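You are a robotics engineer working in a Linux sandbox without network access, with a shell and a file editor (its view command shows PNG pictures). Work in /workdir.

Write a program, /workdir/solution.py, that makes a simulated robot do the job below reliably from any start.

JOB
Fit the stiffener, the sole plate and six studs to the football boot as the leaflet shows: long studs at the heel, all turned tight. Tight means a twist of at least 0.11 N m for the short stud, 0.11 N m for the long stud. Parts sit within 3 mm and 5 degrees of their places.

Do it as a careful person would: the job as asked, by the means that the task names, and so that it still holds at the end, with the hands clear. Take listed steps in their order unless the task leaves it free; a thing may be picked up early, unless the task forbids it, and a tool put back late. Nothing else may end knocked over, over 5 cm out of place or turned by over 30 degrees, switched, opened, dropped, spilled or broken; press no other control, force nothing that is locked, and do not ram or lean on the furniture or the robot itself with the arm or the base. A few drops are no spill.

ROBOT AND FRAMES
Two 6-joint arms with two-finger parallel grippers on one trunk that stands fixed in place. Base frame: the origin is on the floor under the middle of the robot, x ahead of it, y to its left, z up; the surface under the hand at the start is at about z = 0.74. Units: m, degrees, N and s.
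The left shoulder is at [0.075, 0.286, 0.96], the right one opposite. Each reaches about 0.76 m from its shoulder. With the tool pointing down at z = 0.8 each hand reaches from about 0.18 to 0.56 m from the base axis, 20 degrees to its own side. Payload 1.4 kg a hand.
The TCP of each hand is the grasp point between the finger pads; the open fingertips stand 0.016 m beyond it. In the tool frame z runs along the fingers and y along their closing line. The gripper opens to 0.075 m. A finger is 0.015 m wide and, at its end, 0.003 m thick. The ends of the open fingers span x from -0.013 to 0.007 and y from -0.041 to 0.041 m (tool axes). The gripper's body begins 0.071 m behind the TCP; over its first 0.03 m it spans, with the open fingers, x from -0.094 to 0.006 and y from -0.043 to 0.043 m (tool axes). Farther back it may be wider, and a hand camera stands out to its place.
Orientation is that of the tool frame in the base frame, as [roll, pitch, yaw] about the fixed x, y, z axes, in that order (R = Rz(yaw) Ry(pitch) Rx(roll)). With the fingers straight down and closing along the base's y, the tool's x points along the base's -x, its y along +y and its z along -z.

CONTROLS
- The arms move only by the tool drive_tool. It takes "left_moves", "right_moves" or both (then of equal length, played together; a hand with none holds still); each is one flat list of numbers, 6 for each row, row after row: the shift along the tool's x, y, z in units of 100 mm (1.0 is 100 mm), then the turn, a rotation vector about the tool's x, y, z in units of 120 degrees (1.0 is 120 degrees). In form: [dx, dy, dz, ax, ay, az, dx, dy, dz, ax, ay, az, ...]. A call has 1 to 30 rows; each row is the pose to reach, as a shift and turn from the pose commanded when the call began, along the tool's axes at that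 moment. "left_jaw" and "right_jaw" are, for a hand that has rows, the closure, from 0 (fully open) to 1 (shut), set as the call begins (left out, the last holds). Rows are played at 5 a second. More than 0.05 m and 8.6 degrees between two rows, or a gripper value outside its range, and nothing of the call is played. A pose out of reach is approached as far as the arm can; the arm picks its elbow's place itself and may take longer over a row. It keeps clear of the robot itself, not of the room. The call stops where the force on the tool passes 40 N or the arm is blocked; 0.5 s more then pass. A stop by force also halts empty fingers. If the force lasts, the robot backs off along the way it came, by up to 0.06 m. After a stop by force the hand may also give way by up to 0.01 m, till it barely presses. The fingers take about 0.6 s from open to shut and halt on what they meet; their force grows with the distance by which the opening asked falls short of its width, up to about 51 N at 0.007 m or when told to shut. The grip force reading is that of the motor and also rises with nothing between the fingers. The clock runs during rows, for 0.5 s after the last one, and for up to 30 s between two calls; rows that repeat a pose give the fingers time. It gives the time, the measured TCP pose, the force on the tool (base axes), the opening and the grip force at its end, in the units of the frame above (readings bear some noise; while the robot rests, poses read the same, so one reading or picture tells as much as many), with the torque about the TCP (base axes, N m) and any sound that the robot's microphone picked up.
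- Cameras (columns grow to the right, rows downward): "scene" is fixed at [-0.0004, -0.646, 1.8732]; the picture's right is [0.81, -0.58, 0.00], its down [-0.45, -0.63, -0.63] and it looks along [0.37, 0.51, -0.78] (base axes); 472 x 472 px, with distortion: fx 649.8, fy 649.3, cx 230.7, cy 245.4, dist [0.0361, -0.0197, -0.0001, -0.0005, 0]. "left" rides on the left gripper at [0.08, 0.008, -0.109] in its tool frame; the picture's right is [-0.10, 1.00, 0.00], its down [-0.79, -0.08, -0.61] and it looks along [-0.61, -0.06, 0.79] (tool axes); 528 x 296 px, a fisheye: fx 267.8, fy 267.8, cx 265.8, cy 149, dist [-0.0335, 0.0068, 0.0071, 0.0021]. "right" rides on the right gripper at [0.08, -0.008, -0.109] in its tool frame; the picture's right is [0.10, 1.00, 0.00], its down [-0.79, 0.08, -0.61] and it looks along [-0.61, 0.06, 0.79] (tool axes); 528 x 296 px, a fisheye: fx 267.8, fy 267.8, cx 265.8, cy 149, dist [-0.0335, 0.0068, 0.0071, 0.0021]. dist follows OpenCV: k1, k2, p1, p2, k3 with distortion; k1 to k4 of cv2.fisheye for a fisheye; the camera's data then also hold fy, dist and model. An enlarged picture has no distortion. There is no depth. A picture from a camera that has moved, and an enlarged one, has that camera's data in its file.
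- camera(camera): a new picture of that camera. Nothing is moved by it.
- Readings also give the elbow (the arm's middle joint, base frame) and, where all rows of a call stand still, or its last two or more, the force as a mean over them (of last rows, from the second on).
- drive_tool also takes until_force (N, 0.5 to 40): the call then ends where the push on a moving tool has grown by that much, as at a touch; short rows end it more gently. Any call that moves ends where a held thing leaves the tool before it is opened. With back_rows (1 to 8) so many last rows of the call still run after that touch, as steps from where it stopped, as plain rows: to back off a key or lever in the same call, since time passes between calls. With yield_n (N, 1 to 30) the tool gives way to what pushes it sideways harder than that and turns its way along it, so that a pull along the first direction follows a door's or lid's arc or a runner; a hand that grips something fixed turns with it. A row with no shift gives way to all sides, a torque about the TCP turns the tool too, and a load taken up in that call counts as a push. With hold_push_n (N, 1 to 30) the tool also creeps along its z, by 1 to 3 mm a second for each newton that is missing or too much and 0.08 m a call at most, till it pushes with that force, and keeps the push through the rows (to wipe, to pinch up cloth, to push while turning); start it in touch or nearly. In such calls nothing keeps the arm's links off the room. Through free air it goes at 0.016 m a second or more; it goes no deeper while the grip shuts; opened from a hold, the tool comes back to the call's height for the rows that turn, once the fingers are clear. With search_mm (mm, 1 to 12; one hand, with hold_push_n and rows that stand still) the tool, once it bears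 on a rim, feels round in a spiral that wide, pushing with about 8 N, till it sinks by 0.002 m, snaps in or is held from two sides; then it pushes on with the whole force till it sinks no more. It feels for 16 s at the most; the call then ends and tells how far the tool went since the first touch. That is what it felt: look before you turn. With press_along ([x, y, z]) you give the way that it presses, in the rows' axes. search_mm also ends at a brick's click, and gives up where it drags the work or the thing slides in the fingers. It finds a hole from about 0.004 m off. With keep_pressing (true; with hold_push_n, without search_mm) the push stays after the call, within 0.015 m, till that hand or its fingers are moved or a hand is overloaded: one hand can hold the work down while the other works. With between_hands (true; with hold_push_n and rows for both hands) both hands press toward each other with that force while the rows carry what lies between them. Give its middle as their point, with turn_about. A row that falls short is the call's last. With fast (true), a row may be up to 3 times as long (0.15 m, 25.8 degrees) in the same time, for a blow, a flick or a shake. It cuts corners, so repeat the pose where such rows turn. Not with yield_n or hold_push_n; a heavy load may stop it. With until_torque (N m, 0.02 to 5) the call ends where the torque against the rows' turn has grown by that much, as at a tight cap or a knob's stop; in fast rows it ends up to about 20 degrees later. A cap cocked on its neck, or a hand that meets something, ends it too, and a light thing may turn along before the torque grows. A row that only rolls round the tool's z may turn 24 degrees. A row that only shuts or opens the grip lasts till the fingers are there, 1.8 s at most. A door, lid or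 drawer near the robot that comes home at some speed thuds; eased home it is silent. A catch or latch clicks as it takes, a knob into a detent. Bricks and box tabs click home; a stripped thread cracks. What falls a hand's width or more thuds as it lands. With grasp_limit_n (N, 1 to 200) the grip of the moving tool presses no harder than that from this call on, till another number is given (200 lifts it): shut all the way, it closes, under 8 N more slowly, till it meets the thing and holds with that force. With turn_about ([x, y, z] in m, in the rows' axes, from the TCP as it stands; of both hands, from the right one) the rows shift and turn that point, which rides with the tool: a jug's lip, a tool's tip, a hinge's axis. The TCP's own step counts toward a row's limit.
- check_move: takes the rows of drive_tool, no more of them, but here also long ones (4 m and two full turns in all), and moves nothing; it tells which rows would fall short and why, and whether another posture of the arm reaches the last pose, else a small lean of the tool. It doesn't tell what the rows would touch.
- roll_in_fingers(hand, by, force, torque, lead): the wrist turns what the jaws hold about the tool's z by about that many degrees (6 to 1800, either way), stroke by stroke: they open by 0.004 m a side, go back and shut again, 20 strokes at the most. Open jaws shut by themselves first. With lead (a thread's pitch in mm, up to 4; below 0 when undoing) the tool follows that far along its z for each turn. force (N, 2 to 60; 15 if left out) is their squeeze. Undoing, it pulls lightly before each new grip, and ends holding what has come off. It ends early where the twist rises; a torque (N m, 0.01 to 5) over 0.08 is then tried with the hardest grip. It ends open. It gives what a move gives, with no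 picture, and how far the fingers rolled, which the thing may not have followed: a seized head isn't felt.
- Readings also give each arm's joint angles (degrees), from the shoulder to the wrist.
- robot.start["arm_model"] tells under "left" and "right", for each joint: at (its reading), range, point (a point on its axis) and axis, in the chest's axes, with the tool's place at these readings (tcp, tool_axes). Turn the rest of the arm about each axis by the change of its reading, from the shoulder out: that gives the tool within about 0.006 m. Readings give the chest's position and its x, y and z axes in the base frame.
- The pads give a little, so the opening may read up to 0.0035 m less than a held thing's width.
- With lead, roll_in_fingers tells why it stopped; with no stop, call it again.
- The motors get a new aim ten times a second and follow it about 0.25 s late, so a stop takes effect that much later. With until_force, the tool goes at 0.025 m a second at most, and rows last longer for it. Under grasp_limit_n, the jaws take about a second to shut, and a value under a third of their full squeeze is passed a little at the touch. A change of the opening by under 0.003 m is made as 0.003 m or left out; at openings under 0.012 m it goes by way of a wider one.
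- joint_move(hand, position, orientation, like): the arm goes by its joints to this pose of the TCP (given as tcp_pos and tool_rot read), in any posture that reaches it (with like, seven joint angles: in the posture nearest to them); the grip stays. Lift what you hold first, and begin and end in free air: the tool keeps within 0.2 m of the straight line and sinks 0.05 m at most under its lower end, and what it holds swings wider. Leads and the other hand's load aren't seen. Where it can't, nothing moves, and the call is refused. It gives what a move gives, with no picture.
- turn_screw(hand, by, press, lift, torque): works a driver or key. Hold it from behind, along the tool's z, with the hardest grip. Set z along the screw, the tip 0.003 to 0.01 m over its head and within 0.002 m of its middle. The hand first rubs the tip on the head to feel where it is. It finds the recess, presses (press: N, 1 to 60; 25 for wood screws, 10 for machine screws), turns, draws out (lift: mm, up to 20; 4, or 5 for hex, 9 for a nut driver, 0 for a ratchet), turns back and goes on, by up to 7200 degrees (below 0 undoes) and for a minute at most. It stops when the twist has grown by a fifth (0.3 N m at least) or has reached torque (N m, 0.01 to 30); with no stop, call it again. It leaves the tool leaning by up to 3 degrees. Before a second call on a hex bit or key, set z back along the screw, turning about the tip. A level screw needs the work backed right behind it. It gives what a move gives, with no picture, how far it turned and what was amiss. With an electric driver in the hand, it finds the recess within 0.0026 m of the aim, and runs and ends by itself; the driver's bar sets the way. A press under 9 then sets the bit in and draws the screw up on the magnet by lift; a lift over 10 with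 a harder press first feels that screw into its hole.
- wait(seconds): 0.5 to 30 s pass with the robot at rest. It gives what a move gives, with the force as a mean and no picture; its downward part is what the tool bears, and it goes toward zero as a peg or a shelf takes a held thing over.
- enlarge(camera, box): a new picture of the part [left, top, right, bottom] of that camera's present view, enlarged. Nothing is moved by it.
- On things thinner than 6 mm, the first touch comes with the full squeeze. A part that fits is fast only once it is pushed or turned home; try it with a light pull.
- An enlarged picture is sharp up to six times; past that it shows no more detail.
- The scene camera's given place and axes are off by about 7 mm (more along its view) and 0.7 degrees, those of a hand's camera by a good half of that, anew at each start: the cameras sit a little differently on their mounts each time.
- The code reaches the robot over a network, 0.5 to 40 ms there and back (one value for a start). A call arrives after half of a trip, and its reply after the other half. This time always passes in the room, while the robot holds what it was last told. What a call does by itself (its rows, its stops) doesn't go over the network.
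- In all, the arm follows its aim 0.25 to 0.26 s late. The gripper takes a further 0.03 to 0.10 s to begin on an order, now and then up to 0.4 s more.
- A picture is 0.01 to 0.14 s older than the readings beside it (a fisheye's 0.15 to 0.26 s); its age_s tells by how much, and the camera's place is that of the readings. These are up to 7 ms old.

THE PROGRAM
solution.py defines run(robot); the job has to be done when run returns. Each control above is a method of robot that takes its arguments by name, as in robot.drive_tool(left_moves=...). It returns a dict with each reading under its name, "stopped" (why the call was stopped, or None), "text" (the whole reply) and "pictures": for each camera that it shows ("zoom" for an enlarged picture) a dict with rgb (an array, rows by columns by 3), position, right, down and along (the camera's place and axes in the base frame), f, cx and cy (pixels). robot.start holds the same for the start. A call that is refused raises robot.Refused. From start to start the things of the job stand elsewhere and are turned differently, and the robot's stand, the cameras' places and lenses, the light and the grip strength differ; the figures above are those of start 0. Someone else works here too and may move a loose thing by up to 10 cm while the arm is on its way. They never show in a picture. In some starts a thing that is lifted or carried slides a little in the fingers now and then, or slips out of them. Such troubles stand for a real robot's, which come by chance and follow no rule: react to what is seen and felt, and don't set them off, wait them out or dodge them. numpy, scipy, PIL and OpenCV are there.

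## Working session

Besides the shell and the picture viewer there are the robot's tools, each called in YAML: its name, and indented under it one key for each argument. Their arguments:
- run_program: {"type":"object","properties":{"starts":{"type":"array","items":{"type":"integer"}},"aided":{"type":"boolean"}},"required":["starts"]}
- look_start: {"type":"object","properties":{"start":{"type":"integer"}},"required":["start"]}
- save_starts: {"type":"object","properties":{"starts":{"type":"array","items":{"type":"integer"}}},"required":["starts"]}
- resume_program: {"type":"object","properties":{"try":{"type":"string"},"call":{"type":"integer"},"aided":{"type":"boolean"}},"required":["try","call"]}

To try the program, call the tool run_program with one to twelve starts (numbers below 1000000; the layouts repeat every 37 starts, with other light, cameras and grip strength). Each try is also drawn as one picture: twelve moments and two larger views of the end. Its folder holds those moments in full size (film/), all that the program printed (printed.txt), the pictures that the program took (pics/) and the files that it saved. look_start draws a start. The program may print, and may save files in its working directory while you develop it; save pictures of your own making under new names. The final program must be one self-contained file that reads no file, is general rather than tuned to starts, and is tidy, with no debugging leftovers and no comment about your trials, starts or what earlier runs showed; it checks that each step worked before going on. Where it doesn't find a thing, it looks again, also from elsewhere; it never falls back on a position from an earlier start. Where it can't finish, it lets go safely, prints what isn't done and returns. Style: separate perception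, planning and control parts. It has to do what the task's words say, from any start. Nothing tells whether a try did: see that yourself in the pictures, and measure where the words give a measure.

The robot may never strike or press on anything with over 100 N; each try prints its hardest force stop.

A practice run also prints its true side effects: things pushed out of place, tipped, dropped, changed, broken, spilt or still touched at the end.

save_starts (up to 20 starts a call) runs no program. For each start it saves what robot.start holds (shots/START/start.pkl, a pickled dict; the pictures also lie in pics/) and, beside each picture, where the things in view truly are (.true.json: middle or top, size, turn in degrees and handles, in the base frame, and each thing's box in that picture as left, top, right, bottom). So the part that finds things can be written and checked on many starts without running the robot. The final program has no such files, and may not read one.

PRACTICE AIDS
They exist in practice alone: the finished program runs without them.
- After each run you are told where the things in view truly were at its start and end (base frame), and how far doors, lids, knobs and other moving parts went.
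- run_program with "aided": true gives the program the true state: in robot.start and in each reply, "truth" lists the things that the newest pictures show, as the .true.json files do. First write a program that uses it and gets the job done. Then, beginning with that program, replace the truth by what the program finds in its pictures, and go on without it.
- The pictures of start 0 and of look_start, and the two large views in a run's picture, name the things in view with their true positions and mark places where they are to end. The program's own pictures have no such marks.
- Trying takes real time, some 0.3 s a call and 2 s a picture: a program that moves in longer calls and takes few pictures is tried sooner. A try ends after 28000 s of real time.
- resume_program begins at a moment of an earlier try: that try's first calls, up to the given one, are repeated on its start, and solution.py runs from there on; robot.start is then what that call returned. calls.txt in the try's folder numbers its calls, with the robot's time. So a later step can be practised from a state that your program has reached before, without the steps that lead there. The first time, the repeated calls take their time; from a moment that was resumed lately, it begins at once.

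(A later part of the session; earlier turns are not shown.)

```bash
cd /workdir && cat build.sh short.py brief.sh && ./build.sh dbg.py short.py && tail -30 solution.py
```

```text
#!/bin/bash
# usage: [CK=runs/.../ck_x.pkl] build.sh [extra files]  -> solution.py
cat src/[a-z]_*.py "$@" > solution.py
if [ -n "$CK" ]; then echo "STATE = '$(base64 -w0 $CK)'" >> solution.py; fi
python -c "import ast;ast.parse(open('solution.py').read())"

Job.screw_home = lambda self, arm, hole: None
def run(robot):
    import sys, contextlib
    robot = Counted(robot)
    with open('log.txt', 'w', buffering=1) as f, contextlib.redirect_stdout(f):
        if STATE is None:
            Job(robot).carry_out()
        else:
            restore(robot).carry_out(FIRST)
    print(''.join(l for l in open('log.txt') if l.startswith(('Trouble', 'Not done', 'All parts')))[-700:])
#!/bin/bash
# brief.sh run [from_t to_t]
d=$(ls -d runs/$1* | tail -1)
grep -v -E "back c|turned c|calibrate|^  File|^    [a-z~^ ]*[(~^]|^$|      plate [01]|[rl] stud \[|sightings" $( [ -f $d/log.txt ] && echo $d/log.txt || echo $d/printed.txt) | awk -v a=${2:-0} -v b=${3:-99999} '{ if ($1+0>0) t=$1+0; if (t>=a && t<=b) print }' | sed -E 's/ F \[.*//; s/ lag \[[^]]*\]//' | cut -c1-${W:-170}
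def note(arm, views, tag, model, s):
    show(arm, views, tag.replace(' ', '_'), (model, s.pose))
    dump(arm, views, tag, s.pose)
    log('  o%03d' % _N[0], arm.side[0], tag, fmt(s.pose), '%.2f' % s.support, s.count)
def offset(a, b):
    t = to_twist(inverse(a) @ b)
    return '(%.1f %.1f %.1f | %.1f %.1f %.1f)' % (*(t[:3] * 1e3), *np.degrees(t[3:]))
def tr(word):
    return [(x['centre'], x['yaw'], x['tilt']) for x in truth(ROBOT[0], word)]
def state(arm, tag, place):
    r = arm.reply; s = arm.side
    log('   ', tag, 'c', (corner_of(arm.tool) - place) * 1e3, 'hd %.1f' % heading_of(arm.tool), 'lag', arm.aim - arm.q - arm.rest, 'gap', arm.gap, r[s + '_grip_force'], 'M', r[s + '_moment'], 'F', r[s + '_force'], [x for x in r['text'].split('\n') if 'sound' in x or 'hear' in x or 'crack' in x])
def snapshot(job):
    import traceback; print(''.join(traceback.format_exc().splitlines(True)[-9:-1]))
    _N[0] += 1; log('snapshot o%03d' % _N[0], job.left.gap, job.right.gap)
    for c in ('scene', 'left', 'right'):
        cv2.imwrite('o%03d_trouble_%s.jpg' % (_N[0], c), job.robot.r.camera(camera=c)['pictures'][c]['rgb'][..., ::-1]); job.robot.n += 1
def together(*models):
    return lambda eye: [edge for model in models for edge in model(eye)]

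Job.screw_home = lambda self, arm, hole: None
def run(robot):
    import sys, contextlib
    robot = Counted(robot)
    with open('log.txt', 'w', buffering=1) as f, contextlib.redirect_stdout(f):
        if STATE is None:
            Job(robot).carry_out()
        else:
            restore(robot).carry_out(FIRST)
    print(''.join(l for l in open('log.txt') if l.startswith(('Trouble', 'Not done', 'All parts')))[-700:])
```

run_program:
  starts: [304,331,309,400,401,402,403,404,405,406,407,408]

```text
start 304: the program ran to its end; ended at 641 s after 489 calls; force stops 0; side effects: none; picture: runs/053_start304/film.png
truly, at the start (base frame, m): stiffener middle [0.709, 0.302, 0.746], turned -94.0 degrees; sole plate middle [0.421, 0.273, 0.746], turned -79.0 degrees; short stud middle [0.48, -0.239, 0.763], turned -82.0 degrees; short stud middle [0.495, -0.338, 0.763], turned -82.0 degrees; short stud middle [0.537, -0.282, 0.763], turned -82.0 degrees; long stud middle [0.488, -0.289, 0.765], turned -82.0 degrees; long stud middle [0.544, -0.331, 0.765], turned -82.0 degrees; stud block middle [0.512, -0.285, 0.749], turned -82.0 degrees
truly, at the end (base frame, m): stiffener middle [0.53, 0.032, 0.869], turned 90.0 degrees; sole plate middle [0.531, 0.001, 0.871], turned -90.0 degrees; short stud middle [0.557, -0.088, 0.879], turned -82.0 degrees; short stud middle [0.558, -0.034, 0.879], turned -77.0 degrees; short stud middle [0.51, -0.088, 0.879], turned -79.0 degrees; short stud middle [0.502, -0.034, 0.879], turned -74.0 degrees; long stud middle [0.549, 0.1, 0.881], turned -65.0 degrees; long stud middle [0.511, 0.1, 0.881], turned -64.0 degrees; stud block middle [0.511, -0.285, 0.749], turned -81.0 degrees
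All parts are fitted and tight.

start 331: the program ran to its end; ended at 679 s after 541 calls; force stops 0; side effects: none; picture: runs/053_start331/film.png
truly, at the start (base frame, m): stiffener middle [0.665, 0.306, 0.746], turned -78.0 degrees; sole plate middle [0.448, 0.287, 0.746], turned -71.0 degrees; short stud middle [0.491, -0.259, 0.763], turned -57.0 degrees; short stud middle [0.546, -0.342, 0.763], turned -57.0 degrees; short stud middle [0.533, -0.231, 0.763], turned -57.0 degrees; short stud middle [0.56, -0.273, 0.763], turned -57.0 degrees; long stud middle [0.519, -0.301, 0.765], turned -57.0 degrees; long stud middle [0.588, -0.315, 0.765], turned -57.0 degrees; stud block middle [0.54, -0.287, 0.749], turned -57.0 degrees
truly, at the end (base frame, m): stiffener middle [0.53, 0.031, 0.869], turned -90.0 degrees; sole plate middle [0.53, 0.0, 0.871], turned -90.0 degrees; short stud middle [0.557, -0.088, 0.879], turned -19.0 degrees; short stud middle [0.51, -0.088, 0.879], turned -18.0 degrees; short stud middle [0.558, -0.034, 0.879], turned -75.0 degrees; short stud middle [0.502, -0.034, 0.879], turned -11.0 degrees; long stud middle [0.549, 0.1, 0.881], turned -3.0 degrees; long stud middle [0.511, 0.1, 0.881], turned 0.0 degrees; stud block middle [0.539, -0.286, 0.749], turned -56.0 degrees
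All parts are fitted and tight.

start 309: the program ran to its end; ended at 564 s after 419 calls; force stops 0; side effects: none; picture: runs/053_start309/film.png
truly, at the start (base frame, m): stiffener middle [0.658, 0.292, 0.746], turned -120.0 degrees; sole plate middle [0.456, 0.281, 0.746], turned -92.0 degrees; short stud middle [0.488, -0.202, 0.763], turned -96.0 degrees; short stud middle [0.478, -0.301, 0.763], turned -96.0 degrees; short stud middle [0.537, -0.207, 0.763], turned -96.0 degrees; short stud middle [0.532, -0.256, 0.763], turned -96.0 degrees; long stud middle [0.483, -0.251, 0.765], turned -96.0 degrees; long stud middle [0.527, -0.306, 0.765], turned -96.0 degrees; stud block middle [0.507, -0.254, 0.749], turned -96.0 degrees
truly, at the end (base frame, m): stiffener middle [0.53, 0.032, 0.869], turned 90.0 degrees; sole plate middle [0.531, 0.0, 0.871], turned -90.0 degrees; short stud middle [0.558, -0.034, 0.879], turned -137.0 degrees; short stud middle [0.557, -0.088, 0.879], turned -81.0 degrees; short stud middle [0.502, -0.034, 0.879], turned -134.0 degrees; short stud middle [0.51, -0.088, 0.879], turned -80.0 degrees; long stud middle [0.549, 0.1, 0.881], turned -66.0 degrees; long stud middle [0.511, 0.1, 0.881], turned -64.0 degrees; stud block middle [0.506, -0.254, 0.749], turned -96.0 degrees
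All parts are fitted and tight.

start 400: the program ran to its end; ended at 756 s after 567 calls; force stops 0; side effects: none; picture: runs/053_start400/film.png
truly, at the start (base frame, m): stiffener middle [0.566, 0.336, 0.746], turned -75.0 degrees; sole plate middle [0.382, 0.298, 0.746], turned -64.0 degrees; short stud middle [0.392, -0.106, 0.763], turned -121.0 degrees; short stud middle [0.34, -0.191, 0.763], turned -121.0 degrees; short stud middle [0.435, -0.132, 0.763], turned -121.0 degrees; short stud middle [0.409, -0.174, 0.763], turned -121.0 degrees; long stud middle [0.366, -0.149, 0.765], turned -121.0 degrees; long stud middle [0.383, -0.217, 0.765], turned -121.0 degrees; stud block middle [0.387, -0.161, 0.749], turned -121.0 degrees
truly, at the end (base frame, m): stiffener middle [0.53, 0.032, 0.869], turned -90.0 degrees; sole plate middle [0.53, 0.001, 0.871], turned -90.0 degrees; short stud middle [0.51, -0.088, 0.879], turned -139.0 degrees; short stud middle [0.557, -0.088, 0.879], turned 157.0 degrees; short stud middle [0.502, -0.034, 0.879], turned -134.0 degrees; short stud middle [0.558, -0.034, 0.879], turned -137.0 degrees; long stud middle [0.511, 0.1, 0.881], turned -123.0 degrees; long stud middle [0.549, 0.1, 0.881], turned -65.0 degrees; stud block middle [0.387, -0.162, 0.749], turned -121.0 degrees
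All parts are fitted and tight.

start 401: the program ran to its end; ended at 538 s after 400 calls; force stops 0; side effects: none; picture: runs/053_start401/film.png
truly, at the start (base frame, m): stiffener middle [0.626, 0.314, 0.746], turned -84.0 degrees; sole plate middle [0.466, 0.276, 0.746], turned -107.0 degrees; short stud middle [0.449, -0.198, 0.763], turned -112.0 degrees; short stud middle [0.412, -0.291, 0.763], turned -112.0 degrees; short stud middle [0.495, -0.217, 0.763], turned -112.0 degrees; short stud middle [0.477, -0.263, 0.763], turned -112.0 degrees; long stud middle [0.43, -0.244, 0.765], turned -112.0 degrees; long stud middle [0.458, -0.309, 0.765], turned -112.0 degrees; stud block middle [0.453, -0.254, 0.749], turned -112.0 degrees
truly, at the end (base frame, m): stiffener middle [0.53, 0.031, 0.869], turned -90.0 degrees; sole plate middle [0.531, -0.001, 0.871], turned -90.0 degrees; short stud middle [0.558, -0.034, 0.879], turned -77.0 degrees; short stud middle [0.557, -0.088, 0.879], turned -81.0 degrees; short stud middle [0.502, -0.034, 0.879], turned -133.0 degrees; short stud middle [0.51, -0.088, 0.879], turned -139.0 degrees; long stud middle [0.549, 0.1, 0.881], turned -125.0 degrees; long stud middle [0.511, 0.1, 0.881], turned -63.0 degrees; stud block middle [0.453, -0.254, 0.749], turned -111.0 degrees
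All parts are fitted and tight.

start 402: the program ran to its end; ended at 586 s after 442 calls; force stops 0; side effects: none; picture: runs/053_start402/film.png
truly, at the start (base frame, m): stiffener middle [0.583, 0.3, 0.746], turned -107.0 degrees; sole plate middle [0.389, 0.283, 0.746], turned -112.0 degrees; short stud middle [0.378, -0.204, 0.763], turned -51.0 degrees; short stud middle [0.441, -0.282, 0.763], turned -51.0 degrees; short stud middle [0.417, -0.173, 0.763], turned -51.0 degrees; short stud middle [0.448, -0.212, 0.763], turned -51.0 degrees; long stud middle [0.41, -0.243, 0.765], turned -51.0 degrees; long stud middle [0.48, -0.25, 0.765], turned -51.0 degrees; stud block middle [0.429, -0.227, 0.749], turned -51.0 degrees
truly, at the end (base frame, m): stiffener middle [0.53, 0.032, 0.869], turned 90.0 degrees; sole plate middle [0.531, 0.0, 0.871], turned -90.0 degrees; short stud middle [0.557, -0.088, 0.879], turned -81.0 degrees; short stud middle [0.51, -0.088, 0.879], turned -19.0 degrees; short stud middle [0.558, -0.034, 0.879], turned -77.0 degrees; short stud middle [0.502, -0.034, 0.879], turned -13.0 degrees; long stud middle [0.549, 0.1, 0.881], turned -65.0 degrees; long stud middle [0.511, 0.1, 0.881], turned -3.0 degrees; stud block middle [0.429, -0.227, 0.749], turned -51.0 degrees
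All parts are fitted and tight.

start 403: the program ran to its end; ended at 600 s after 477 calls; force stops 0; side effects: none; picture: runs/053_start403/film.png
truly, at the start (base frame, m): stiffener middle [0.612, 0.308, 0.746], turned -71.0 degrees; sole plate middle [0.373, 0.293, 0.746], turned -80.0 degrees; short stud middle [0.375, -0.237, 0.763], turned -86.0 degrees; short stud middle [0.381, -0.337, 0.763], turned -86.0 degrees; short stud middle [0.425, -0.234, 0.763], turned -86.0 degrees; short stud middle [0.428, -0.284, 0.763], turned -86.0 degrees; long stud middle [0.378, -0.287, 0.765], turned -86.0 degrees; long stud middle [0.431, -0.334, 0.765], turned -86.0 degrees; stud block middle [0.403, -0.285, 0.749], turned -86.0 degrees
truly, at the end (base frame, m): stiffener middle [0.53, 0.032, 0.869], turned -90.0 degrees; sole plate middle [0.531, 0.0, 0.871], turned -90.0 degrees; short stud middle [0.557, -0.088, 0.879], turned -82.0 degrees; short stud middle [0.558, -0.034, 0.879], turned -76.0 degrees; short stud middle [0.502, -0.034, 0.879], turned -73.0 degrees; short stud middle [0.51, -0.088, 0.879], turned -79.0 degrees; long stud middle [0.549, 0.1, 0.881], turned -5.0 degrees; long stud middle [0.511, 0.1, 0.881], turned -65.0 degrees; stud block middle [0.402, -0.285, 0.749], turned -86.0 degrees
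All parts are fitted and tight.

start 404: the program ran to its end; ended at 634 s after 481 calls; force stops 0; side effects: none; picture: runs/053_start404/film.png
truly, at the start (base frame, m): stiffener middle [0.566, 0.344, 0.746], turned -127.0 degrees; sole plate middle [0.39, 0.169, 0.746], turned -117.0 degrees; short stud middle [0.395, -0.168, 0.763], turned -92.0 degrees; short stud middle [0.39, -0.267, 0.763], turned -92.0 degrees; short stud middle [0.444, -0.17, 0.763], turned -92.0 degrees; short stud middle [0.442, -0.22, 0.763], turned -92.0 degrees; long stud middle [0.392, -0.217, 0.765], turned -92.0 degrees; long stud middle [0.44, -0.269, 0.765], turned -92.0 degrees; stud block middle [0.417, -0.219, 0.749], turned -92.0 degrees
truly, at the end (base frame, m): stiffener middle [0.531, 0.032, 0.869], turned 90.0 degrees; sole plate middle [0.531, -0.001, 0.871], turned -90.0 degrees; short stud middle [0.558, -0.034, 0.879], turned -77.0 degrees; short stud middle [0.557, -0.088, 0.879], turned -82.0 degrees; short stud middle [0.502, -0.034, 0.879], turned -134.0 degrees; short stud middle [0.51, -0.088, 0.879], turned -80.0 degrees; long stud middle [0.549, 0.1, 0.881], turned -66.0 degrees; long stud middle [0.511, 0.1, 0.881], turned -63.0 degrees; stud block middle [0.417, -0.218, 0.749], turned -92.0 degrees
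All parts are fitted and tight.

start 405: the program ran to its end; ended at 743 s after 564 calls; force stops 0; side effects: none; picture: runs/053_start405/film.png
truly, at the start (base frame, m): stiffener middle [0.665, 0.306, 0.746], turned -78.0 degrees; sole plate middle [0.448, 0.287, 0.746], turned -71.0 degrees; short stud middle [0.491, -0.259, 0.763], turned -57.0 degrees; short stud middle [0.546, -0.342, 0.763], turned -57.0 degrees; short stud middle [0.533, -0.231, 0.763], turned -57.0 degrees; short stud middle [0.56, -0.273, 0.763], turned -57.0 degrees; long stud middle [0.519, -0.301, 0.765], turned -57.0 degrees; long stud middle [0.588, -0.315, 0.765], turned -57.0 degrees; stud block middle [0.54, -0.287, 0.749], turned -57.0 degrees
truly, at the end (base frame, m): stiffener middle [0.531, 0.032, 0.869], turned -90.0 degrees; sole plate middle [0.531, -0.001, 0.871], turned -90.0 degrees; short stud middle [0.557, -0.088, 0.879], turned -20.0 degrees; short stud middle [0.51, -0.088, 0.879], turned -17.0 degrees; short stud middle [0.558, -0.034, 0.879], turned -75.0 degrees; short stud middle [0.502, -0.034, 0.879], turned -12.0 degrees; long stud middle [0.549, 0.1, 0.881], turned -3.0 degrees; long stud middle [0.511, 0.1, 0.881], turned 0.0 degrees; stud block middle [0.539, -0.287, 0.749], turned -57.0 degrees
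Trouble: the stiffener has left its seat.
All parts are fitted and tight.

start 406: the program ran to its end; ended at 641 s after 501 calls; force stops 0; side effects: none; picture: runs/053_start406/film.png
truly, at the start (base frame, m): stiffener middle [0.521, 0.285, 0.746], turned -123.0 degrees; sole plate middle [0.382, 0.214, 0.746], turned -103.0 degrees; short stud middle [0.471, -0.182, 0.763], turned -115.0 degrees; short stud middle [0.43, -0.273, 0.763], turned -115.0 degrees; short stud middle [0.517, -0.203, 0.763], turned -115.0 degrees; short stud middle [0.496, -0.249, 0.763], turned -115.0 degrees; long stud middle [0.451, -0.228, 0.765], turned -115.0 degrees; long stud middle [0.475, -0.294, 0.765], turned -115.0 degrees; stud block middle [0.473, -0.238, 0.749], turned -115.0 degrees
truly, at the end (base frame, m): stiffener middle [0.53, 0.032, 0.869], turned 90.0 degrees; sole plate middle [0.531, -0.001, 0.871], turned -90.0 degrees; short stud middle [0.558, -0.034, 0.879], turned 163.0 degrees; short stud middle [0.557, -0.088, 0.879], turned -81.0 degrees; short stud middle [0.502, -0.034, 0.879], turned -133.0 degrees; short stud middle [0.51, -0.088, 0.879], turned -79.0 degrees; long stud middle [0.549, 0.1, 0.881], turned -126.0 degrees; long stud middle [0.511, 0.1, 0.881], turned -63.0 degrees; stud block middle [0.472, -0.238, 0.749], turned -115.0 degrees
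All parts are fitted and tight.

start 407: the program ran to its end; ended at 626 s after 464 calls; force stops 0; side effects: none; picture: runs/053_start407/film.png
truly, at the start (base frame, m): stiffener middle [0.663, 0.283, 0.746], turned -58.0 degrees; sole plate middle [0.46, 0.34, 0.746], turned -82.0 degrees; short stud middle [0.369, -0.21, 0.763], turned -78.0 degrees; short stud middle [0.39, -0.308, 0.763], turned -78.0 degrees; short stud middle [0.418, -0.2, 0.763], turned -78.0 degrees; short stud middle [0.428, -0.248, 0.763], turned -78.0 degrees; long stud middle [0.379, -0.259, 0.765], turned -78.0 degrees; long stud middle [0.439, -0.297, 0.765], turned -78.0 degrees; stud block middle [0.404, -0.254, 0.749], turned -78.0 degrees
truly, at the end (base frame, m): stiffener middle [0.53, 0.032, 0.869], turned -90.0 degrees; sole plate middle [0.531, 0.0, 0.871], turned -90.0 degrees; short stud middle [0.557, -0.088, 0.879], turned -82.0 degrees; short stud middle [0.558, -0.034, 0.879], turned -77.0 degrees; short stud middle [0.51, -0.088, 0.879], turned -80.0 degrees; short stud middle [0.502, -0.034, 0.879], turned -75.0 degrees; long stud middle [0.549, 0.1, 0.881], turned -6.0 degrees; long stud middle [0.511, 0.1, 0.881], turned -64.0 degrees; stud block middle [0.404, -0.253, 0.749], turned -78.0 degrees
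All parts are fitted and tight.

start 408: the program ran to its end; ended at 687 s after 527 calls; force stops 0; side effects: none; picture: runs/053_start408/film.png
truly, at the start (base frame, m): stiffener middle [0.495, 0.224, 0.746], turned -111.0 degrees; sole plate middle [0.362, 0.278, 0.746], turned -75.0 degrees; short stud middle [0.51, -0.268, 0.763], turned -97.0 degrees; short stud middle [0.499, -0.367, 0.763], turned -97.0 degrees; short stud middle [0.56, -0.274, 0.763], turned -97.0 degrees; short stud middle [0.554, -0.323, 0.763], turned -97.0 degrees; long stud middle [0.505, -0.317, 0.765], turned -97.0 degrees; long stud middle [0.548, -0.373, 0.765], turned -97.0 degrees
truly, at the end (base frame, m): stiffener middle [0.53, 0.032, 0.869], turned -90.0 degrees; sole plate middle [0.531, 0.0, 0.871], turned -90.0 degrees; short stud middle [0.558, -0.034, 0.879], turned -78.0 degrees; short stud middle [0.557, -0.088, 0.879], turned -82.0 degrees; short stud middle [0.502, -0.034, 0.879], turned -74.0 degrees; short stud middle [0.51, -0.088, 0.879], turned -80.0 degrees; long stud middle [0.549, 0.1, 0.881], turned -66.0 degrees; long stud middle [0.511, 0.1, 0.881], turned -64.0 degrees; stud block middle [0.529, -0.32, 0.749], turned -97.0 degrees
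All parts are fitted and tight.
```

```bash
cd /workdir && ls runs/052_start304/pics | wc -l && ls runs/052_start304/pics | head -8 && awk '{print $4}' runs/052_start304/calls.txt | sort | uniq -c && grep -n camera runs/052_start304/calls.txt; ls runs/052_start304/pics | grep -v json | tr '\n' ' ' | cut -c1-3000
```

```text
484
000_left.json
000_left.png
000_right.json
000_right.png
000_scene.json
000_scene.png
004_zoom.json
004_zoom.png
      7 camera
    715 drive_tool
    232 enlarge
     14 joint_move
8:8 11.1 s camera
46:46 46.3 s camera
81:81 80.0 s camera
93:93 99.2 s camera
159:159 183.7 s camera
214:214 249.1 s camera
593:593 1344.8 s camera
000_left.png 000_right.png 000_scene.png 004_zoom.png 005_zoom.png 010_left.png 011_zoom.png 012_zoom.png 014_zoom.png 015_zoom.png 018_zoom.png 019_zoom.png 021_zoom.png 022_zoom.png 025_zoom.png 026_zoom.png 028_zoom.png 029_zoom.png 032_zoom.png 033_zoom.png 035_zoom.png 036_zoom.png 038_zoom.png 039_zoom.png 042_zoom.png 043_zoom.png 045_zoom.png 046_zoom.png 050_zoom.png 051_zoom.png 054_right.png 055_zoom.png 056_zoom.png 058_zoom.png 059_zoom.png 062_zoom.png 063_zoom.png 065_zoom.png 066_zoom.png 069_zoom.png 070_zoom.png 072_zoom.png 073_zoom.png 076_zoom.png 077_zoom.png 079_zoom.png 080_zoom.png 082_zoom.png 083_zoom.png 086_zoom.png 087_zoom.png 089_zoom.png 090_zoom.png 094_left.png 095_zoom.png 1004_zoom.png 100_zoom.png 1020_zoom.png 1039_zoom.png 109_left.png 110_zoom.png 113_zoom.png 123_zoom.png 132_zoom.png 135_zoom.png 139_zoom.png 143_zoom.png 144_zoom.png 148_zoom.png 156_zoom.png 157_zoom.png 158_zoom.png 159_zoom.png 166_zoom.png 167_zoom.png 168_zoom.png 169_zoom.png 172_zoom.png 173_zoom.png 174_zoom.png 175_zoom.png 180_zoom.png 181_zoom.png 182_zoom.png 183_zoom.png 185_left.png 186_zoom.png 187_zoom.png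 190_zoom.png 191_zoom.png 198_zoom.png 199_zoom.png 202_zoom.png 203_zoom.png 206_zoom.png 207_zoom.png 210_zoom.png 211_zoom.png 218_zoom.png 219_zoom.png 225_zoom.png 226_zoom.png 233_zoom.png 234_zoom.png 237_zoom.png 238_zoom.png 242_zoom.png 243_zoom.png 246_right.png 247_zoom.png 248_zoom.png 250_zoom.png 251_zoom.png 252_zoom.png 254_zoom.png 255_zoom.png 259_zoom.png 260_zoom.png 267_zoom.png 269_zoom.png 270_zoom.png 277_zoom.png 278_zoom.png 285_zoom.png 286_zoom.png 292_zoom.png 293_zoom.png 295_zoom.png 296_zoom.png 307_zoom.png 317_zoom.png 335_zoom.png 353_zoom.png 371_zoom.png 393_zoom.png 395_zoom.png 396_zoom.png 397_zoom.png 399_zoom.png 400_zoom.png 406_zoom.png 407_zoom.png 414_zoom.png 416_zoom.png 417_zoom.png 419_zoom.png 420_zoom.png 426_zoom.png 427_zoom.png 430_zoom.png 431_zoom.png 442_zoom.png 448_zoom.png 465_zoom.png 481_zoom.png 498_zoom.png 524_zoom.png 526_zoom.png 527_zoom.png 528_zoom.png 530_zoom.png 531_zoom.png 535_zoom.png 536_zoom.png 543_zoom.png 545_zoom.png 546_zoom.png 556_zoom.png 558_zoom.png 559_zoom.png 565_zoom.png 566_zoom.png 577_zoom.png 582_zoom.png 598_zoom.png 614_zoom.png 630_zoom.png 653_zoom.png 655_right.png 656_zoom.png 657_zoom.png 659_zoom.png 660_zoom.png 661_zoom.png 663_zoom.png 664_zoom.png 667_zoom.png 668_zoom.png 675_zoom.png 677_zoom.png 678_zoom.png 688_zoom.png 697_zoom.png 713_zoom.png 729_zoom.png 745_zoom.png 770_zoom.png 773_zoom.png 774_zoom.png 775_zoom.png 777_zoom.png 778_zoom.png 785_zoom.png 786_zoom.png 789_zoom.png 790_zoom.png 797_zoom.png 799_zoom.png 800_zoom.png 806_zoom.png 807_zoom.png 813_zoom.png 814_zoom.png 824_zoom.png 830_zoom.png 846_zoom.png 862_zoom.png 877_zoom.png 902_zoom.png 904_zoom.png 905_zoom.png 906_zoom.png 908_zoom.png 909_zoom.png 912_zoom.png 913_zoom.png 920_zoom.png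 922_zoom.png 923_zoom.png 927_zoom.png 92
```

```bash
cd /workdir && python - <<'E'
import cv2, numpy as np
ims=[]
for n in (536,543,545,546,556,558,559,565,566,577,582,653):
    im=cv2.imread(f'runs/052_start304/pics/{n}_zoom.png')
    s=min(400/im.shape[1],330/im.shape[0]); im=cv2.resize(im,None,fx=s,fy=s,interpolation=cv2.INTER_AREA)
    c=np.zeros((330,400,3),np.uint8); c[:im.shape[0],:im.shape[1]]=im
    cv2.putText(c,str(n),(5,20),0,0.7,(0,255,255),2); ims.append(c)
cv2.imwrite('v/m304.png',np.vstack([np.hstack(ims[i:i+4]) for i in (0,4,8)]))
E
```

```text
(no output)
```

View /workdir/v/m304.png

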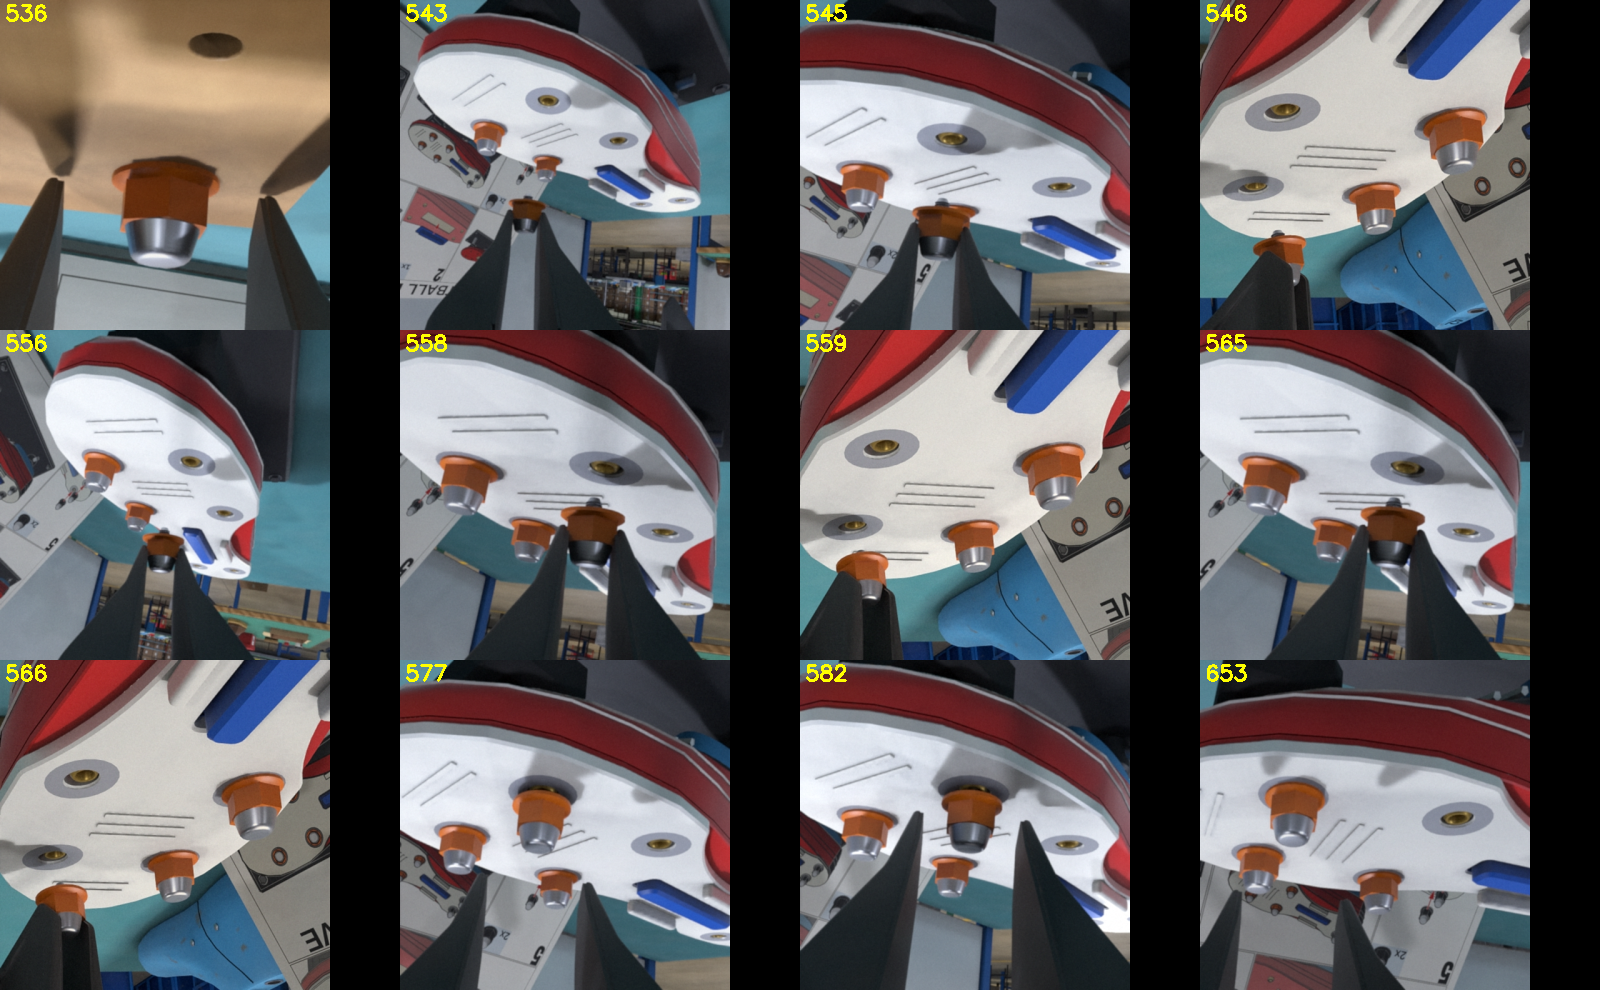

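```bash
cd /workdir && cat src/c_perception.py
```

```text
# ====================================================================== perception
# A model is a function of the eye's place (in the thing's frame) that lists the thing's edges.
# The shade of an edge is higher on its inner side, to the left of its tangents.

Edge = namedtuple("Edge", "points tangents shade weight")
Sighting = namedtuple("Sighting", "pose information support count")


def _log(rgb, channel):
    return 60 * np.log(rgb[..., channel] + 20)


def shade_green(rgb):
    return _log(rgb, 1)


def shade_white(rgb):
    return _log(rgb, 0)


def shade_dark(rgb):
    return -0.75 * (_log(rgb, 0) + _log(rgb, 1))


def shade_red(rgb):
    return _log(rgb, 0) - _log(rgb, 1)


def shade_orange(rgb):
    return 1.5 * (_log(rgb, 0) - _log(rgb, 1))


def shade_brass(rgb):
    return 2 * (_log(rgb, 1) - _log(rgb, 2))


def shade_blue(rgb):
    return 1.5 * (_log(rgb, 2) - _log(rgb, 1)) + 0.5 * (rgb[..., 2] - rgb[..., 1])


def shade_steel(rgb):
    return _log(rgb, 2)


def shade_wood(rgb):
    return _log(rgb, 0) - _log(rgb, 2)


def _above(value, threshold, width):
    return np.clip((value - threshold) / width + 0.5, 0, 1)


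def is_red(rgb):
    return _above(shade_red(rgb), 30, 12) * _above(shade_wood(rgb), 25, 12)


def is_blue(rgb):
    return _above(_log(rgb, 2) - _log(rgb, 1), 21, 8) * _above(-shade_wood(rgb), 35, 16) * _above(rgb[..., 2], 70, 30)


def is_white(rgb):
    return _above(shade_red(rgb), -11, 8) * _above(-shade_wood(rgb), -12, 6) * _above(rgb[..., 1], 135, 50)


def is_wood(rgb):
    return _above(shade_wood(rgb), 7, 8) * _above(-shade_red(rgb), -34, 10) * _above(rgb[..., 0], 100, 40)


def joined(parts, shade, weight):
    return Edge(np.vstack([p[0] for p in parts]), np.vstack([p[1] for p in parts]), shade, weight)


def only(contour, keep):
    return contour[0][keep], contour[1][keep]


def boot_model(eye, pocket=True):
    rim = along_contour(at_height(SOLE_OUTLINE, 0), 6 * MM)
    inserts = [INSERT.moved(shift(*hole)).outline(eye, 2 * MM) for hole in HOLES]
    edges = [Edge(*only(rim, ~faces_eye(*rim, eye)), shade_red, 0.3), joined(inserts, shade_brass, 0.6)]
    if pocket:
        floor = along_contour(rounded_box(45.2, 12.95, 0.1, 0) * MM + POCKET, 3 * MM)
        lip = along_contour(rounded_box(46.1, 14.15, 0.1, 2) * MM + POCKET, 3 * MM)

        def inside(points, z, half):
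            spot = points + (eye - points) * ((z - points[:, 2]) / (eye[2] - points[:, 2]))[:, None]
            return (np.abs(spot - POCKET)[:, :2] < np.array(half) * MM).all(1)

        edges.append(joined([only(floor, inside(floor[0], 0, (46.1, 14.15))),
                             only(lip, inside(lip[0], POCKET[2], (45.2, 12.95)))], shade_green, 1.0))
    return edges


def stiffener_model(eye):
    return [joined([FLANGE.outline(eye, 2 * MM, [RIB]), RIB.outline(eye, 2 * MM, [FLANGE])], shade_blue, 1.0)]


def stiffened_boot_model(eye):
    return unhidden(boot_model(eye, pocket=False), eye, [RIB.moved(shift(*POCKET))])


def plate_model(eye):
    rim = along_contour(at_height(PLATE_OUTLINE, 4.6 * MM), 5 * MM)
    rim = only(rim, ~faces_eye(*rim, eye))
    slot = along_contour(rounded_box(37.6, 6.95, 2, 4.6) * MM + [POCKET[0], 0, 0], 4 * MM)
    slot = only(slot, faces_eye(*slot, eye))
    washers = [along_contour(ring(11 * MM, PLATE_TOP, 72, hole), 3 * MM) for hole in HOLES]
    edges = [Edge(*rim, shade_white, 0.3), Edge(*slot, shade_dark, 0.1), joined(washers, shade_dark, 1.0)]
    return unhidden(edges, eye, LUGS)


def block_model(eye):
    return [Edge(*BLOCK.outline(eye, 4 * MM), shade_wood, 1.0)]


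def stud_model(heel, hexagon=True, thread=False):
    flange, prism, tip = stud_solids(heel)
    shade = shade_dark if heel else shade_orange

    def model(eye):
        foot = tip.outline(eye, 1.2 * MM)
        near = (foot[0][:, 2] < tip.corners[:, 2].min() + 0.1 * MM)
        edges = [Edge(*flange.outline(eye, 1.2 * MM, [prism, tip] + [STUD_THREAD] * thread), shade, 1.0),
                 Edge(*only(foot, near), shade_steel, 0.4)]
        if hexagon:
            edges.append(Edge(*prism.outline(eye, 1.0 * MM, [flange, tip]), shade, 1.0))
        return edges

    return model


def finger_model(gap):
    lines = [((4.5, 0.1, 15.86), (-4, 0.1, 15.86), 8), ((-7, 0.1, 14.18), (-19.5, 0.1, 0.18), 8),
             ((5.5, 6.66, -5), (5.5, 3.46, 13), 10), ((5.9, 2.1, 15.5), (5.9, 1.4, 15.5), 4)]
    parts = []
    for side in (-1, 1):
        for start, end, count in lines:
            points = np.linspace(start, end, count) * MM + [0, gap / 2, 0]
            tangent = np.subtract(end, start) / norm(np.subtract(end, start))
            parts.append((points * [1, side, 1], np.tile(tangent * [side, 1, side], (count, 1))))
    return lambda eye: [joined(parts, shade_dark, 1.0)]


def placed(model, frame):
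    """The model as a part, at that frame, of a larger thing."""
    back = inverse(frame)
    return lambda eye: [Edge(carry(frame, e.points), e.tangents @ frame[:3, :3].T, e.shade, e.weight)
                        for e in model(carry(back, eye))]


def unhidden(edges, eye, solids):
    result = []
    for edge in edges:
        seen = np.ones(len(edge.points), bool)
        for solid in solids:
            seen &= ~solid.meets_rays(eye, edge.points, 0.5 * MM, reach=0.995)
        if seen.any():
            result.append(Edge(edge.points[seen], edge.tangents[seen], edge.shade, edge.weight))
    return result


def studs_at(frames):
    """The bodies of studs, given as pairs of a frame and whether the stud is a long one."""
    return [solid.moved(frame) for frame, heel in frames for solid in stud_solids(heel)]


def stocked_block_model(stock):
    """The block with its studs; stock tells for each filled seat whether the stud is a long one."""
    studs = [(shift(*BLOCK_SEATS[seat], BLOCK_TOP), heel) for seat, heel in stock.items()]
    bodies = [studs_at([stud]) for stud in studs]
    models = [placed(stud_model(heel, hexagon=False), frame) for frame, heel in studs] + [block_model]
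    return lambda eye: [edge for k, model in enumerate(models)
                        for edge in unhidden(model(eye), eye, sum(bodies[:k] + bodies[k + 1:], []))]


# A thing is found by its colour within its outline, at that height over its frame, but for the marks.
Thing = namedtuple("Thing", "name model colour outline marks level height period")
_POCKET_MARK = rounded_box(45, 13, 1, 0) * MM + POCKET
BOOT = Thing("boot", boot_model, is_red, at_height(SOLE_OUTLINE, 0), [_POCKET_MARK], SOLE_Z, 0.0, 360)
STIFFENER = Thing("stiffener", stiffener_model, is_blue, rounded_box(45, 14, 4, 5) * MM, [], TABLE_Z, 5 * MM, 180)
PLATE = Thing("sole plate", plate_model, is_white, at_height(PLATE_OUTLINE, PLATE_TOP),
              [ring(9 * MM, 0, 12, hole) for hole in HOLES] + [rounded_box(36, 6, 1, 0) * MM + POCKET],
              TABLE_Z, PLATE_TOP, 360)
STUD_BLOCK = Thing("stud block", block_model, is_wood, rounded_box(75, 50, 1, 18) * MM, [], TABLE_Z, BLOCK_TOP, 180)


class View:
    """A picture with its lens."""

    def __init__(self, picture):
        self.rgb = picture["rgb"].astype(np.float32)
        self.focal = np.array([picture["f"], picture.get("fy", picture["f"])])
        self.centre = np.array([picture["cx"], picture["cy"]]) - 0.5
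        self.fisheye = picture["dist"] if picture.get("model") == "fisheye" else None
        self.size = np.array(self.rgb.shape[1::-1])

    def pixels(self, points):
        """Where points of the camera's frame lie in the picture."""
        if self.fisheye is None:
            return points[..., :2] / np.maximum(points[..., 2:], 1e-3) * self.focal + self.centre
        off = np.linalg.norm(points[..., :2], axis=-1, keepdims=True) + 1e-12
        angle = np.arctan2(off, points[..., 2:])
        bent = angle * np.polyval(np.r_[self.fisheye[::-1], 1], np.minimum(angle, 1.3) ** 2)
        return points[..., :2] / off * bent * self.focal + self.centre

    def pixels_per_mm(self, points):
        depth = points[:, 2] if self.fisheye is None else np.linalg.norm(points, axis=1)
        return self.focal[0] * MM / np.maximum(depth, 0.05)

    def shows(self, pixels):
        return ((pixels > 2) & (pixels < self.size - 3)).all(-1)

    def project(self, frame, edge):
        """An edge's points in view, their pixels, outward normals and scale."""
        points = carry(frame, edge.points)
        pixels = self.pixels(points)
        ahead = self.pixels(carry(frame, edge.points + edge.tangents * 1e-4)) - pixels
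        normals = ahead[:, ::-1] * [-1, 1] / (np.linalg.norm(ahead, axis=1, keepdims=True) + 1e-12)
        seen = self.shows(pixels) & (points[:, 2] > 0.02)
        return edge.points[seen], pixels[seen], normals[seen], self.pixels_per_mm(points[seen])


def sample(image, pixels):
    pixels = pixels.astype(np.float32)
    return cv2.remap(image, pixels[..., 0], pixels[..., 1], cv2.INTER_LINEAR, borderMode=cv2.BORDER_REPLICATE)


def nearest_steps(view, shade, pixels, normals, reach):
    """Seeks along each normal, up to reach pixels, the place where the shade falls."""
    way = np.arange(-int(reach.max() + 5), int(reach.max() + 5) + 0.1, 0.5)
    line = pixels[:, None] + normals[:, None] * way[:, None]
    beside = normals[:, None, ::-1] * [1, -1]
    profile = shade(sum(sample(view.rgb, line + k * beside) for k in (-1, 0, 1)) / 3)
    fall = -2 * gaussian_filter1d(profile, 2, order=1, axis=1, mode="nearest")
    peak = np.zeros(fall.shape, bool)
    peak[:, 1:-1] = (fall[:, 1:-1] >= fall[:, :-2]) & (fall[:, 1:-1] > fall[:, 2:])
    merit = np.where(peak & (np.abs(way) <= reach[:, None]), fall * np.exp(-0.5 * (way / reach[:, None]) ** 2), 0)
    best, rows = np.clip(merit.argmax(1), 1, len(way) - 2), np.arange(len(pixels))
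    before, at, after = fall[rows, best - 1], fall[rows, best], fall[rows, best + 1]
    offset = way[best] + 0.25 * (before - after) / np.minimum(before - 2 * at + after, -1e-6)
    return pixels + normals * offset[:, None], (merit[rows, best] > 0) & (at > 2.0)


def visible_edges(model, frame, blockers):
    back = inverse(frame)
    return unhidden(model(back[:3, 3]), back[:3, 3], [solid.moved(back) for solid in blockers])


def slide(views, frame, model, blockers, reach_mm, turn=0.0):
    """Shifts the thing in its own plane, and turns it, to where its edges meet the picture's."""
    edges = visible_edges(model, frame, blockers)
    if not edges:
        return frame
    step = max(0.6, reach_mm / 9)
    ticks = np.arange(-round(reach_mm / step), round(reach_mm / step) + 1) * step * MM
    grid = np.array([(x, y, 0) for x in ticks for y in ticks])
    arm = max(np.linalg.norm(edge.points[:, :2], axis=1).max() for edge in edges)
    count = int(np.ceil(np.radians(turn) * arm / (1.5 * step * MM)))
    yaws = np.linspace(-turn, turn, 2 * count + 1) if count else [0.0]
    score = np.zeros((len(yaws), len(grid)))
    for view in views:
        blur = max(1.0, 0.6 * step * view.pixels_per_mm(frame[None, :3, 3])[0])
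        slopes = {}
        for edge in edges:
            if edge.shade not in slopes:
                smooth = cv2.GaussianBlur(edge.shade(view.rgb), (0, 0), blur)
                slopes[edge.shade] = np.dstack(np.gradient(smooth * blur)[::-1])
            for k, yaw in enumerate(yaws):
                points, _, normals, _ = view.project(frame @ pose(rot_z(yaw)), edge)
                if len(points):
                    pixels = view.pixels(carry(frame, grid[:, None] + points @ rot_z(yaw).T))
                    fall = -(sample(slopes[edge.shade], pixels) * normals).sum(-1)
                    score[k] += np.sqrt(edge.weight) * (np.clip(fall, -2, 8) * view.shows(pixels)).sum(1)
    k, j = np.unravel_index(score.argmax(), score.shape)
    return frame @ level(grid[j], yaws[k])


def slide_across(views, frame, model, blockers, reach_mm):
    """Shifts the thing across the line of sight to where its edges meet the picture's."""
    ahead = frame[:3, 3] / norm(frame[:3, 3])
    right = np.cross([0, 1, 0], ahead) / norm(np.cross([0, 1, 0], ahead))
    facing = pose(np.array([right, np.cross(ahead, right), ahead]).T, frame[:3, 3])
    within = inverse(facing) @ frame
    return slide(views, facing, placed(model, within), blockers, reach_mm) @ within


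def align(views, frame, model, blockers, spread, reaches=(3, 2, 1.3, 0.8, 0.6)):
    """Fits the thing's pose in the camera's frame; spread says how far (mm, degrees) it may be from frame."""
    prior = np.diag(1 / np.r_[np.array(spread[:3]) * MM, np.radians(spread[3:])] ** 2)
    guess = inverse(frame)
    for reach in reaches:
        matches, sought = [], 0
        for edge in visible_edges(model, frame, blockers):
            for view in views:
                points, pixels, normals, scale = view.project(frame, edge)
                sought += len(points)
                if len(points):
                    found, good = nearest_steps(view, edge.shade, pixels, normals, np.clip(reach * scale, 1.5, 60))
                    weights = edge.weight * np.minimum(1, scale[good] / 3) ** 2
                    matches.append((view, points[good], found[good], normals[good] / scale[good, None], weights))
        if sum(len(match[1]) for match in matches) < 6:
            return Sighting(frame, prior, 0.0, 0)

        def misfit(trial):
            return np.concatenate([((view.pixels(carry(trial, points)) - found) * normals).sum(1)
                                   for view, points, found, normals, _ in matches])

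        weights = np.concatenate([match[4] for match in matches]) / max(0.25, 0.4 * reach) ** 2
        for _ in range(3):
            errors = misfit(frame)
            slope = np.array([misfit(frame @ from_twist(d)) - errors for d in np.eye(6) * 1e-6]).T / 1e-6
            robust = weights / (1 + (errors / max(0.2, 0.4 * reach)) ** 2) ** 2
            information = slope.T @ (slope * robust[:, None])
            pull = slope.T @ (robust * errors) + prior @ to_twist(guess @ frame)
            frame = frame @ from_twist(-np.linalg.solve(information + prior, pull))
    pixel = np.concatenate([np.linalg.norm(match[3], axis=1) for match in matches])
    close = int((np.abs(misfit(frame)) < np.maximum(0.4, pixel)).sum())
    return Sighting(frame, information + prior, close / sought, close)


def fingers_in(views, seat, gap):
    """Sights the fingertips; seat is about where the tool is in the camera's frame."""
    model, sightings = finger_model(gap), []
    for depth in (0, -7 * MM, 7 * MM):
        frame = shift(z=depth) @ seat
        facing = pose(position=carry(frame, FINGER_CORNER))
        within = inverse(facing) @ frame
        frame = slide(views, facing, placed(model, within), [], 11) @ within
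        sightings.append(align(views, frame, model, [], (6, 6, 6, 0.5, 0.5, 0.5), (4, 3, 2, 1.3, 0.8, 0.5)))
        if sightings[-1].support > 0.9:
            break
    return max(sightings, key=lambda sighting: sighting.support)


def hexagon_turn(views, frame, heel, blockers):
    """The turn about its axis at which a stud's hexagon fits the pictures best."""
    flange, prism, tip = stud_solids(heel)
    shade = shade_dark if heel else shade_orange
    angles = np.arange(0, 60, 2.5)
    score = np.zeros(len(angles))
    for view in views:
        blur = max(1.0, 0.2 * view.pixels_per_mm(frame[None, :3, 3])[0])
        slopes = np.dstack(np.gradient(cv2.GaussianBlur(shade(view.rgb), (0, 0), blur) * blur)[::-1])
        for k, angle in enumerate(angles):
            turned = frame @ pose(rot_z(angle))
            model = lambda eye: [Edge(*prism.outline(eye, 0.4 * MM, [flange, tip]), shade, 1.0)]
            for edge in visible_edges(model, turned, blockers):
                _, pixels, normals, _ = view.project(turned, edge)
                if len(pixels):
                    score[k] += np.clip(-(sample(slopes, pixels[None])[0] * normals).sum(1), 0, 10).sum()
    return angles[score.argmax()]


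def stock_in(view, frame):
    """Which seats of the block hold a stud, and whether it is a long, dark one."""
    eye, stock = inverse(frame)[:3, 3], {}
    for seat, place in enumerate(at_height(BLOCK_SEATS, BLOCK_TOP)):
        toward = np.degrees(np.arctan2(*(eye - place)[1::-1]))
        stud, wood = (np.median(sample(view.rgb, view.pixels(carry(frame, place + np.array(
            [rot_z(toward + turn) @ [radius, 0, z] for turn in range(-40, 41, 10)]) * MM))[None])[0], 0)
            for radius, z in ((7.5, 3.5), (15, 0)))
        if shade_wood(stud) - shade_wood(wood) > 28:
            stock[seat] = False
        elif shade_white(stud) - shade_white(wood) < -45:
            stock[seat] = True
    return stock


def stencil(thing, yaw, cell):
    """Weights that are positive on the thing and negative round it and on its marks."""
    half = int((np.linalg.norm(thing.outline[:, :2], axis=1).max() + 16 * MM) / cell)

    def filled(polygons):
        image = np.zeros((2 * half + 1, 2 * half + 1), np.uint8)
        for polygon in polygons:
            corners = ((polygon @ rot_z(yaw).T)[:, 1::-1] / cell + half) * 16
            cv2.fillPoly(image, [corners.round().astype(np.int32)], 1, shift=4)
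        return image

    body, marks = filled([thing.outline]), filled(thing.marks)
    round_it = cv2.dilate(body, np.ones((3, 3), np.uint8), iterations=int(14 * MM / cell)) - body
    share = 0.4 * bool(thing.marks)
    inside = body & ~marks
    return (inside / inside.sum() - (1 - share) * round_it / round_it.sum()
            - share * marks / max(1, marks.sum())).astype(np.float32)


def likely_poses(view, camera, blockers, thing, centre, half, count=3, cell=3 * MM):
    """The best matches of the thing's colour and outline in a square of the plane in which it lies."""
    ticks = np.arange(-half, half, cell)
    grid = np.stack(np.meshgrid(centre[0] + ticks, centre[1] + ticks, [thing.level + thing.height], indexing="ij"), -1)
    points = carry(inverse(camera), grid[:, :, 0])
    pixels = view.pixels(points)
    seen = view.shows(pixels) & (points[..., 2] > 0.03)
    for solid in blockers:
        seen[seen] &= ~solid.meets_rays(np.zeros(3), points[seen], 2 * MM)
    mask = np.where(seen, thing.colour(sample(view.rgb, pixels)), 0.25).astype(np.float32)
    yaws = np.arange(0, thing.period, 5.0)
    scores = np.array([cv2.filter2D(mask - 0.25, -1, stencil(thing, yaw, cell), borderType=cv2.BORDER_CONSTANT)
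                       for yaw in yaws])
    found = []
    for _ in range(count):
        k, i, j = np.unravel_index(scores.argmax(), scores.shape)
        if scores[k, i, j] < 0.3:
            break
        found.append(level([*grid[i, j, 0, :2], thing.level], yaws[k]))
        alike, near = np.abs(wrap(yaws - yaws[k], thing.period)) <= 90, int(40 * MM / cell)
        scores[alike, max(0, i - near):i + near, max(0, j - near):j + near] = 0
    return found


def relative(part, base, eye, depth_error):
    """The part's sighting in the frame of the base's, both seen from the eye, with the doubts of both."""
    back = inverse(part.pose) @ base.pose
    turn, lever = back[:3, :3], np.cross(np.eye(3), back[:3, 3])
    transfer = np.block([[turn, lever @ turn], [np.zeros((3, 3)), turn]])
    ray = np.r_[carry(inverse(part.pose), eye) * depth_error, 0, 0, 0]
    spread = (np.linalg.inv(part.information) + transfer @ np.linalg.inv(base.information) @ transfer.T
              + np.outer(ray, ray) + np.diag(np.r_[[0.1 * MM] * 3, np.radians([0.1] * 3)] ** 2))
    return part._replace(pose=inverse(back), information=np.linalg.inv(spread))


def fused(sightings):
    """One pose from sightings of the same thing in the same frame."""
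    first = sightings[0].pose
    pull = sum(s.information @ to_twist(inverse(first) @ s.pose) for s in sightings)
    return first @ from_twist(np.linalg.solve(sum(s.information for s in sightings) + np.eye(6), pull))
```

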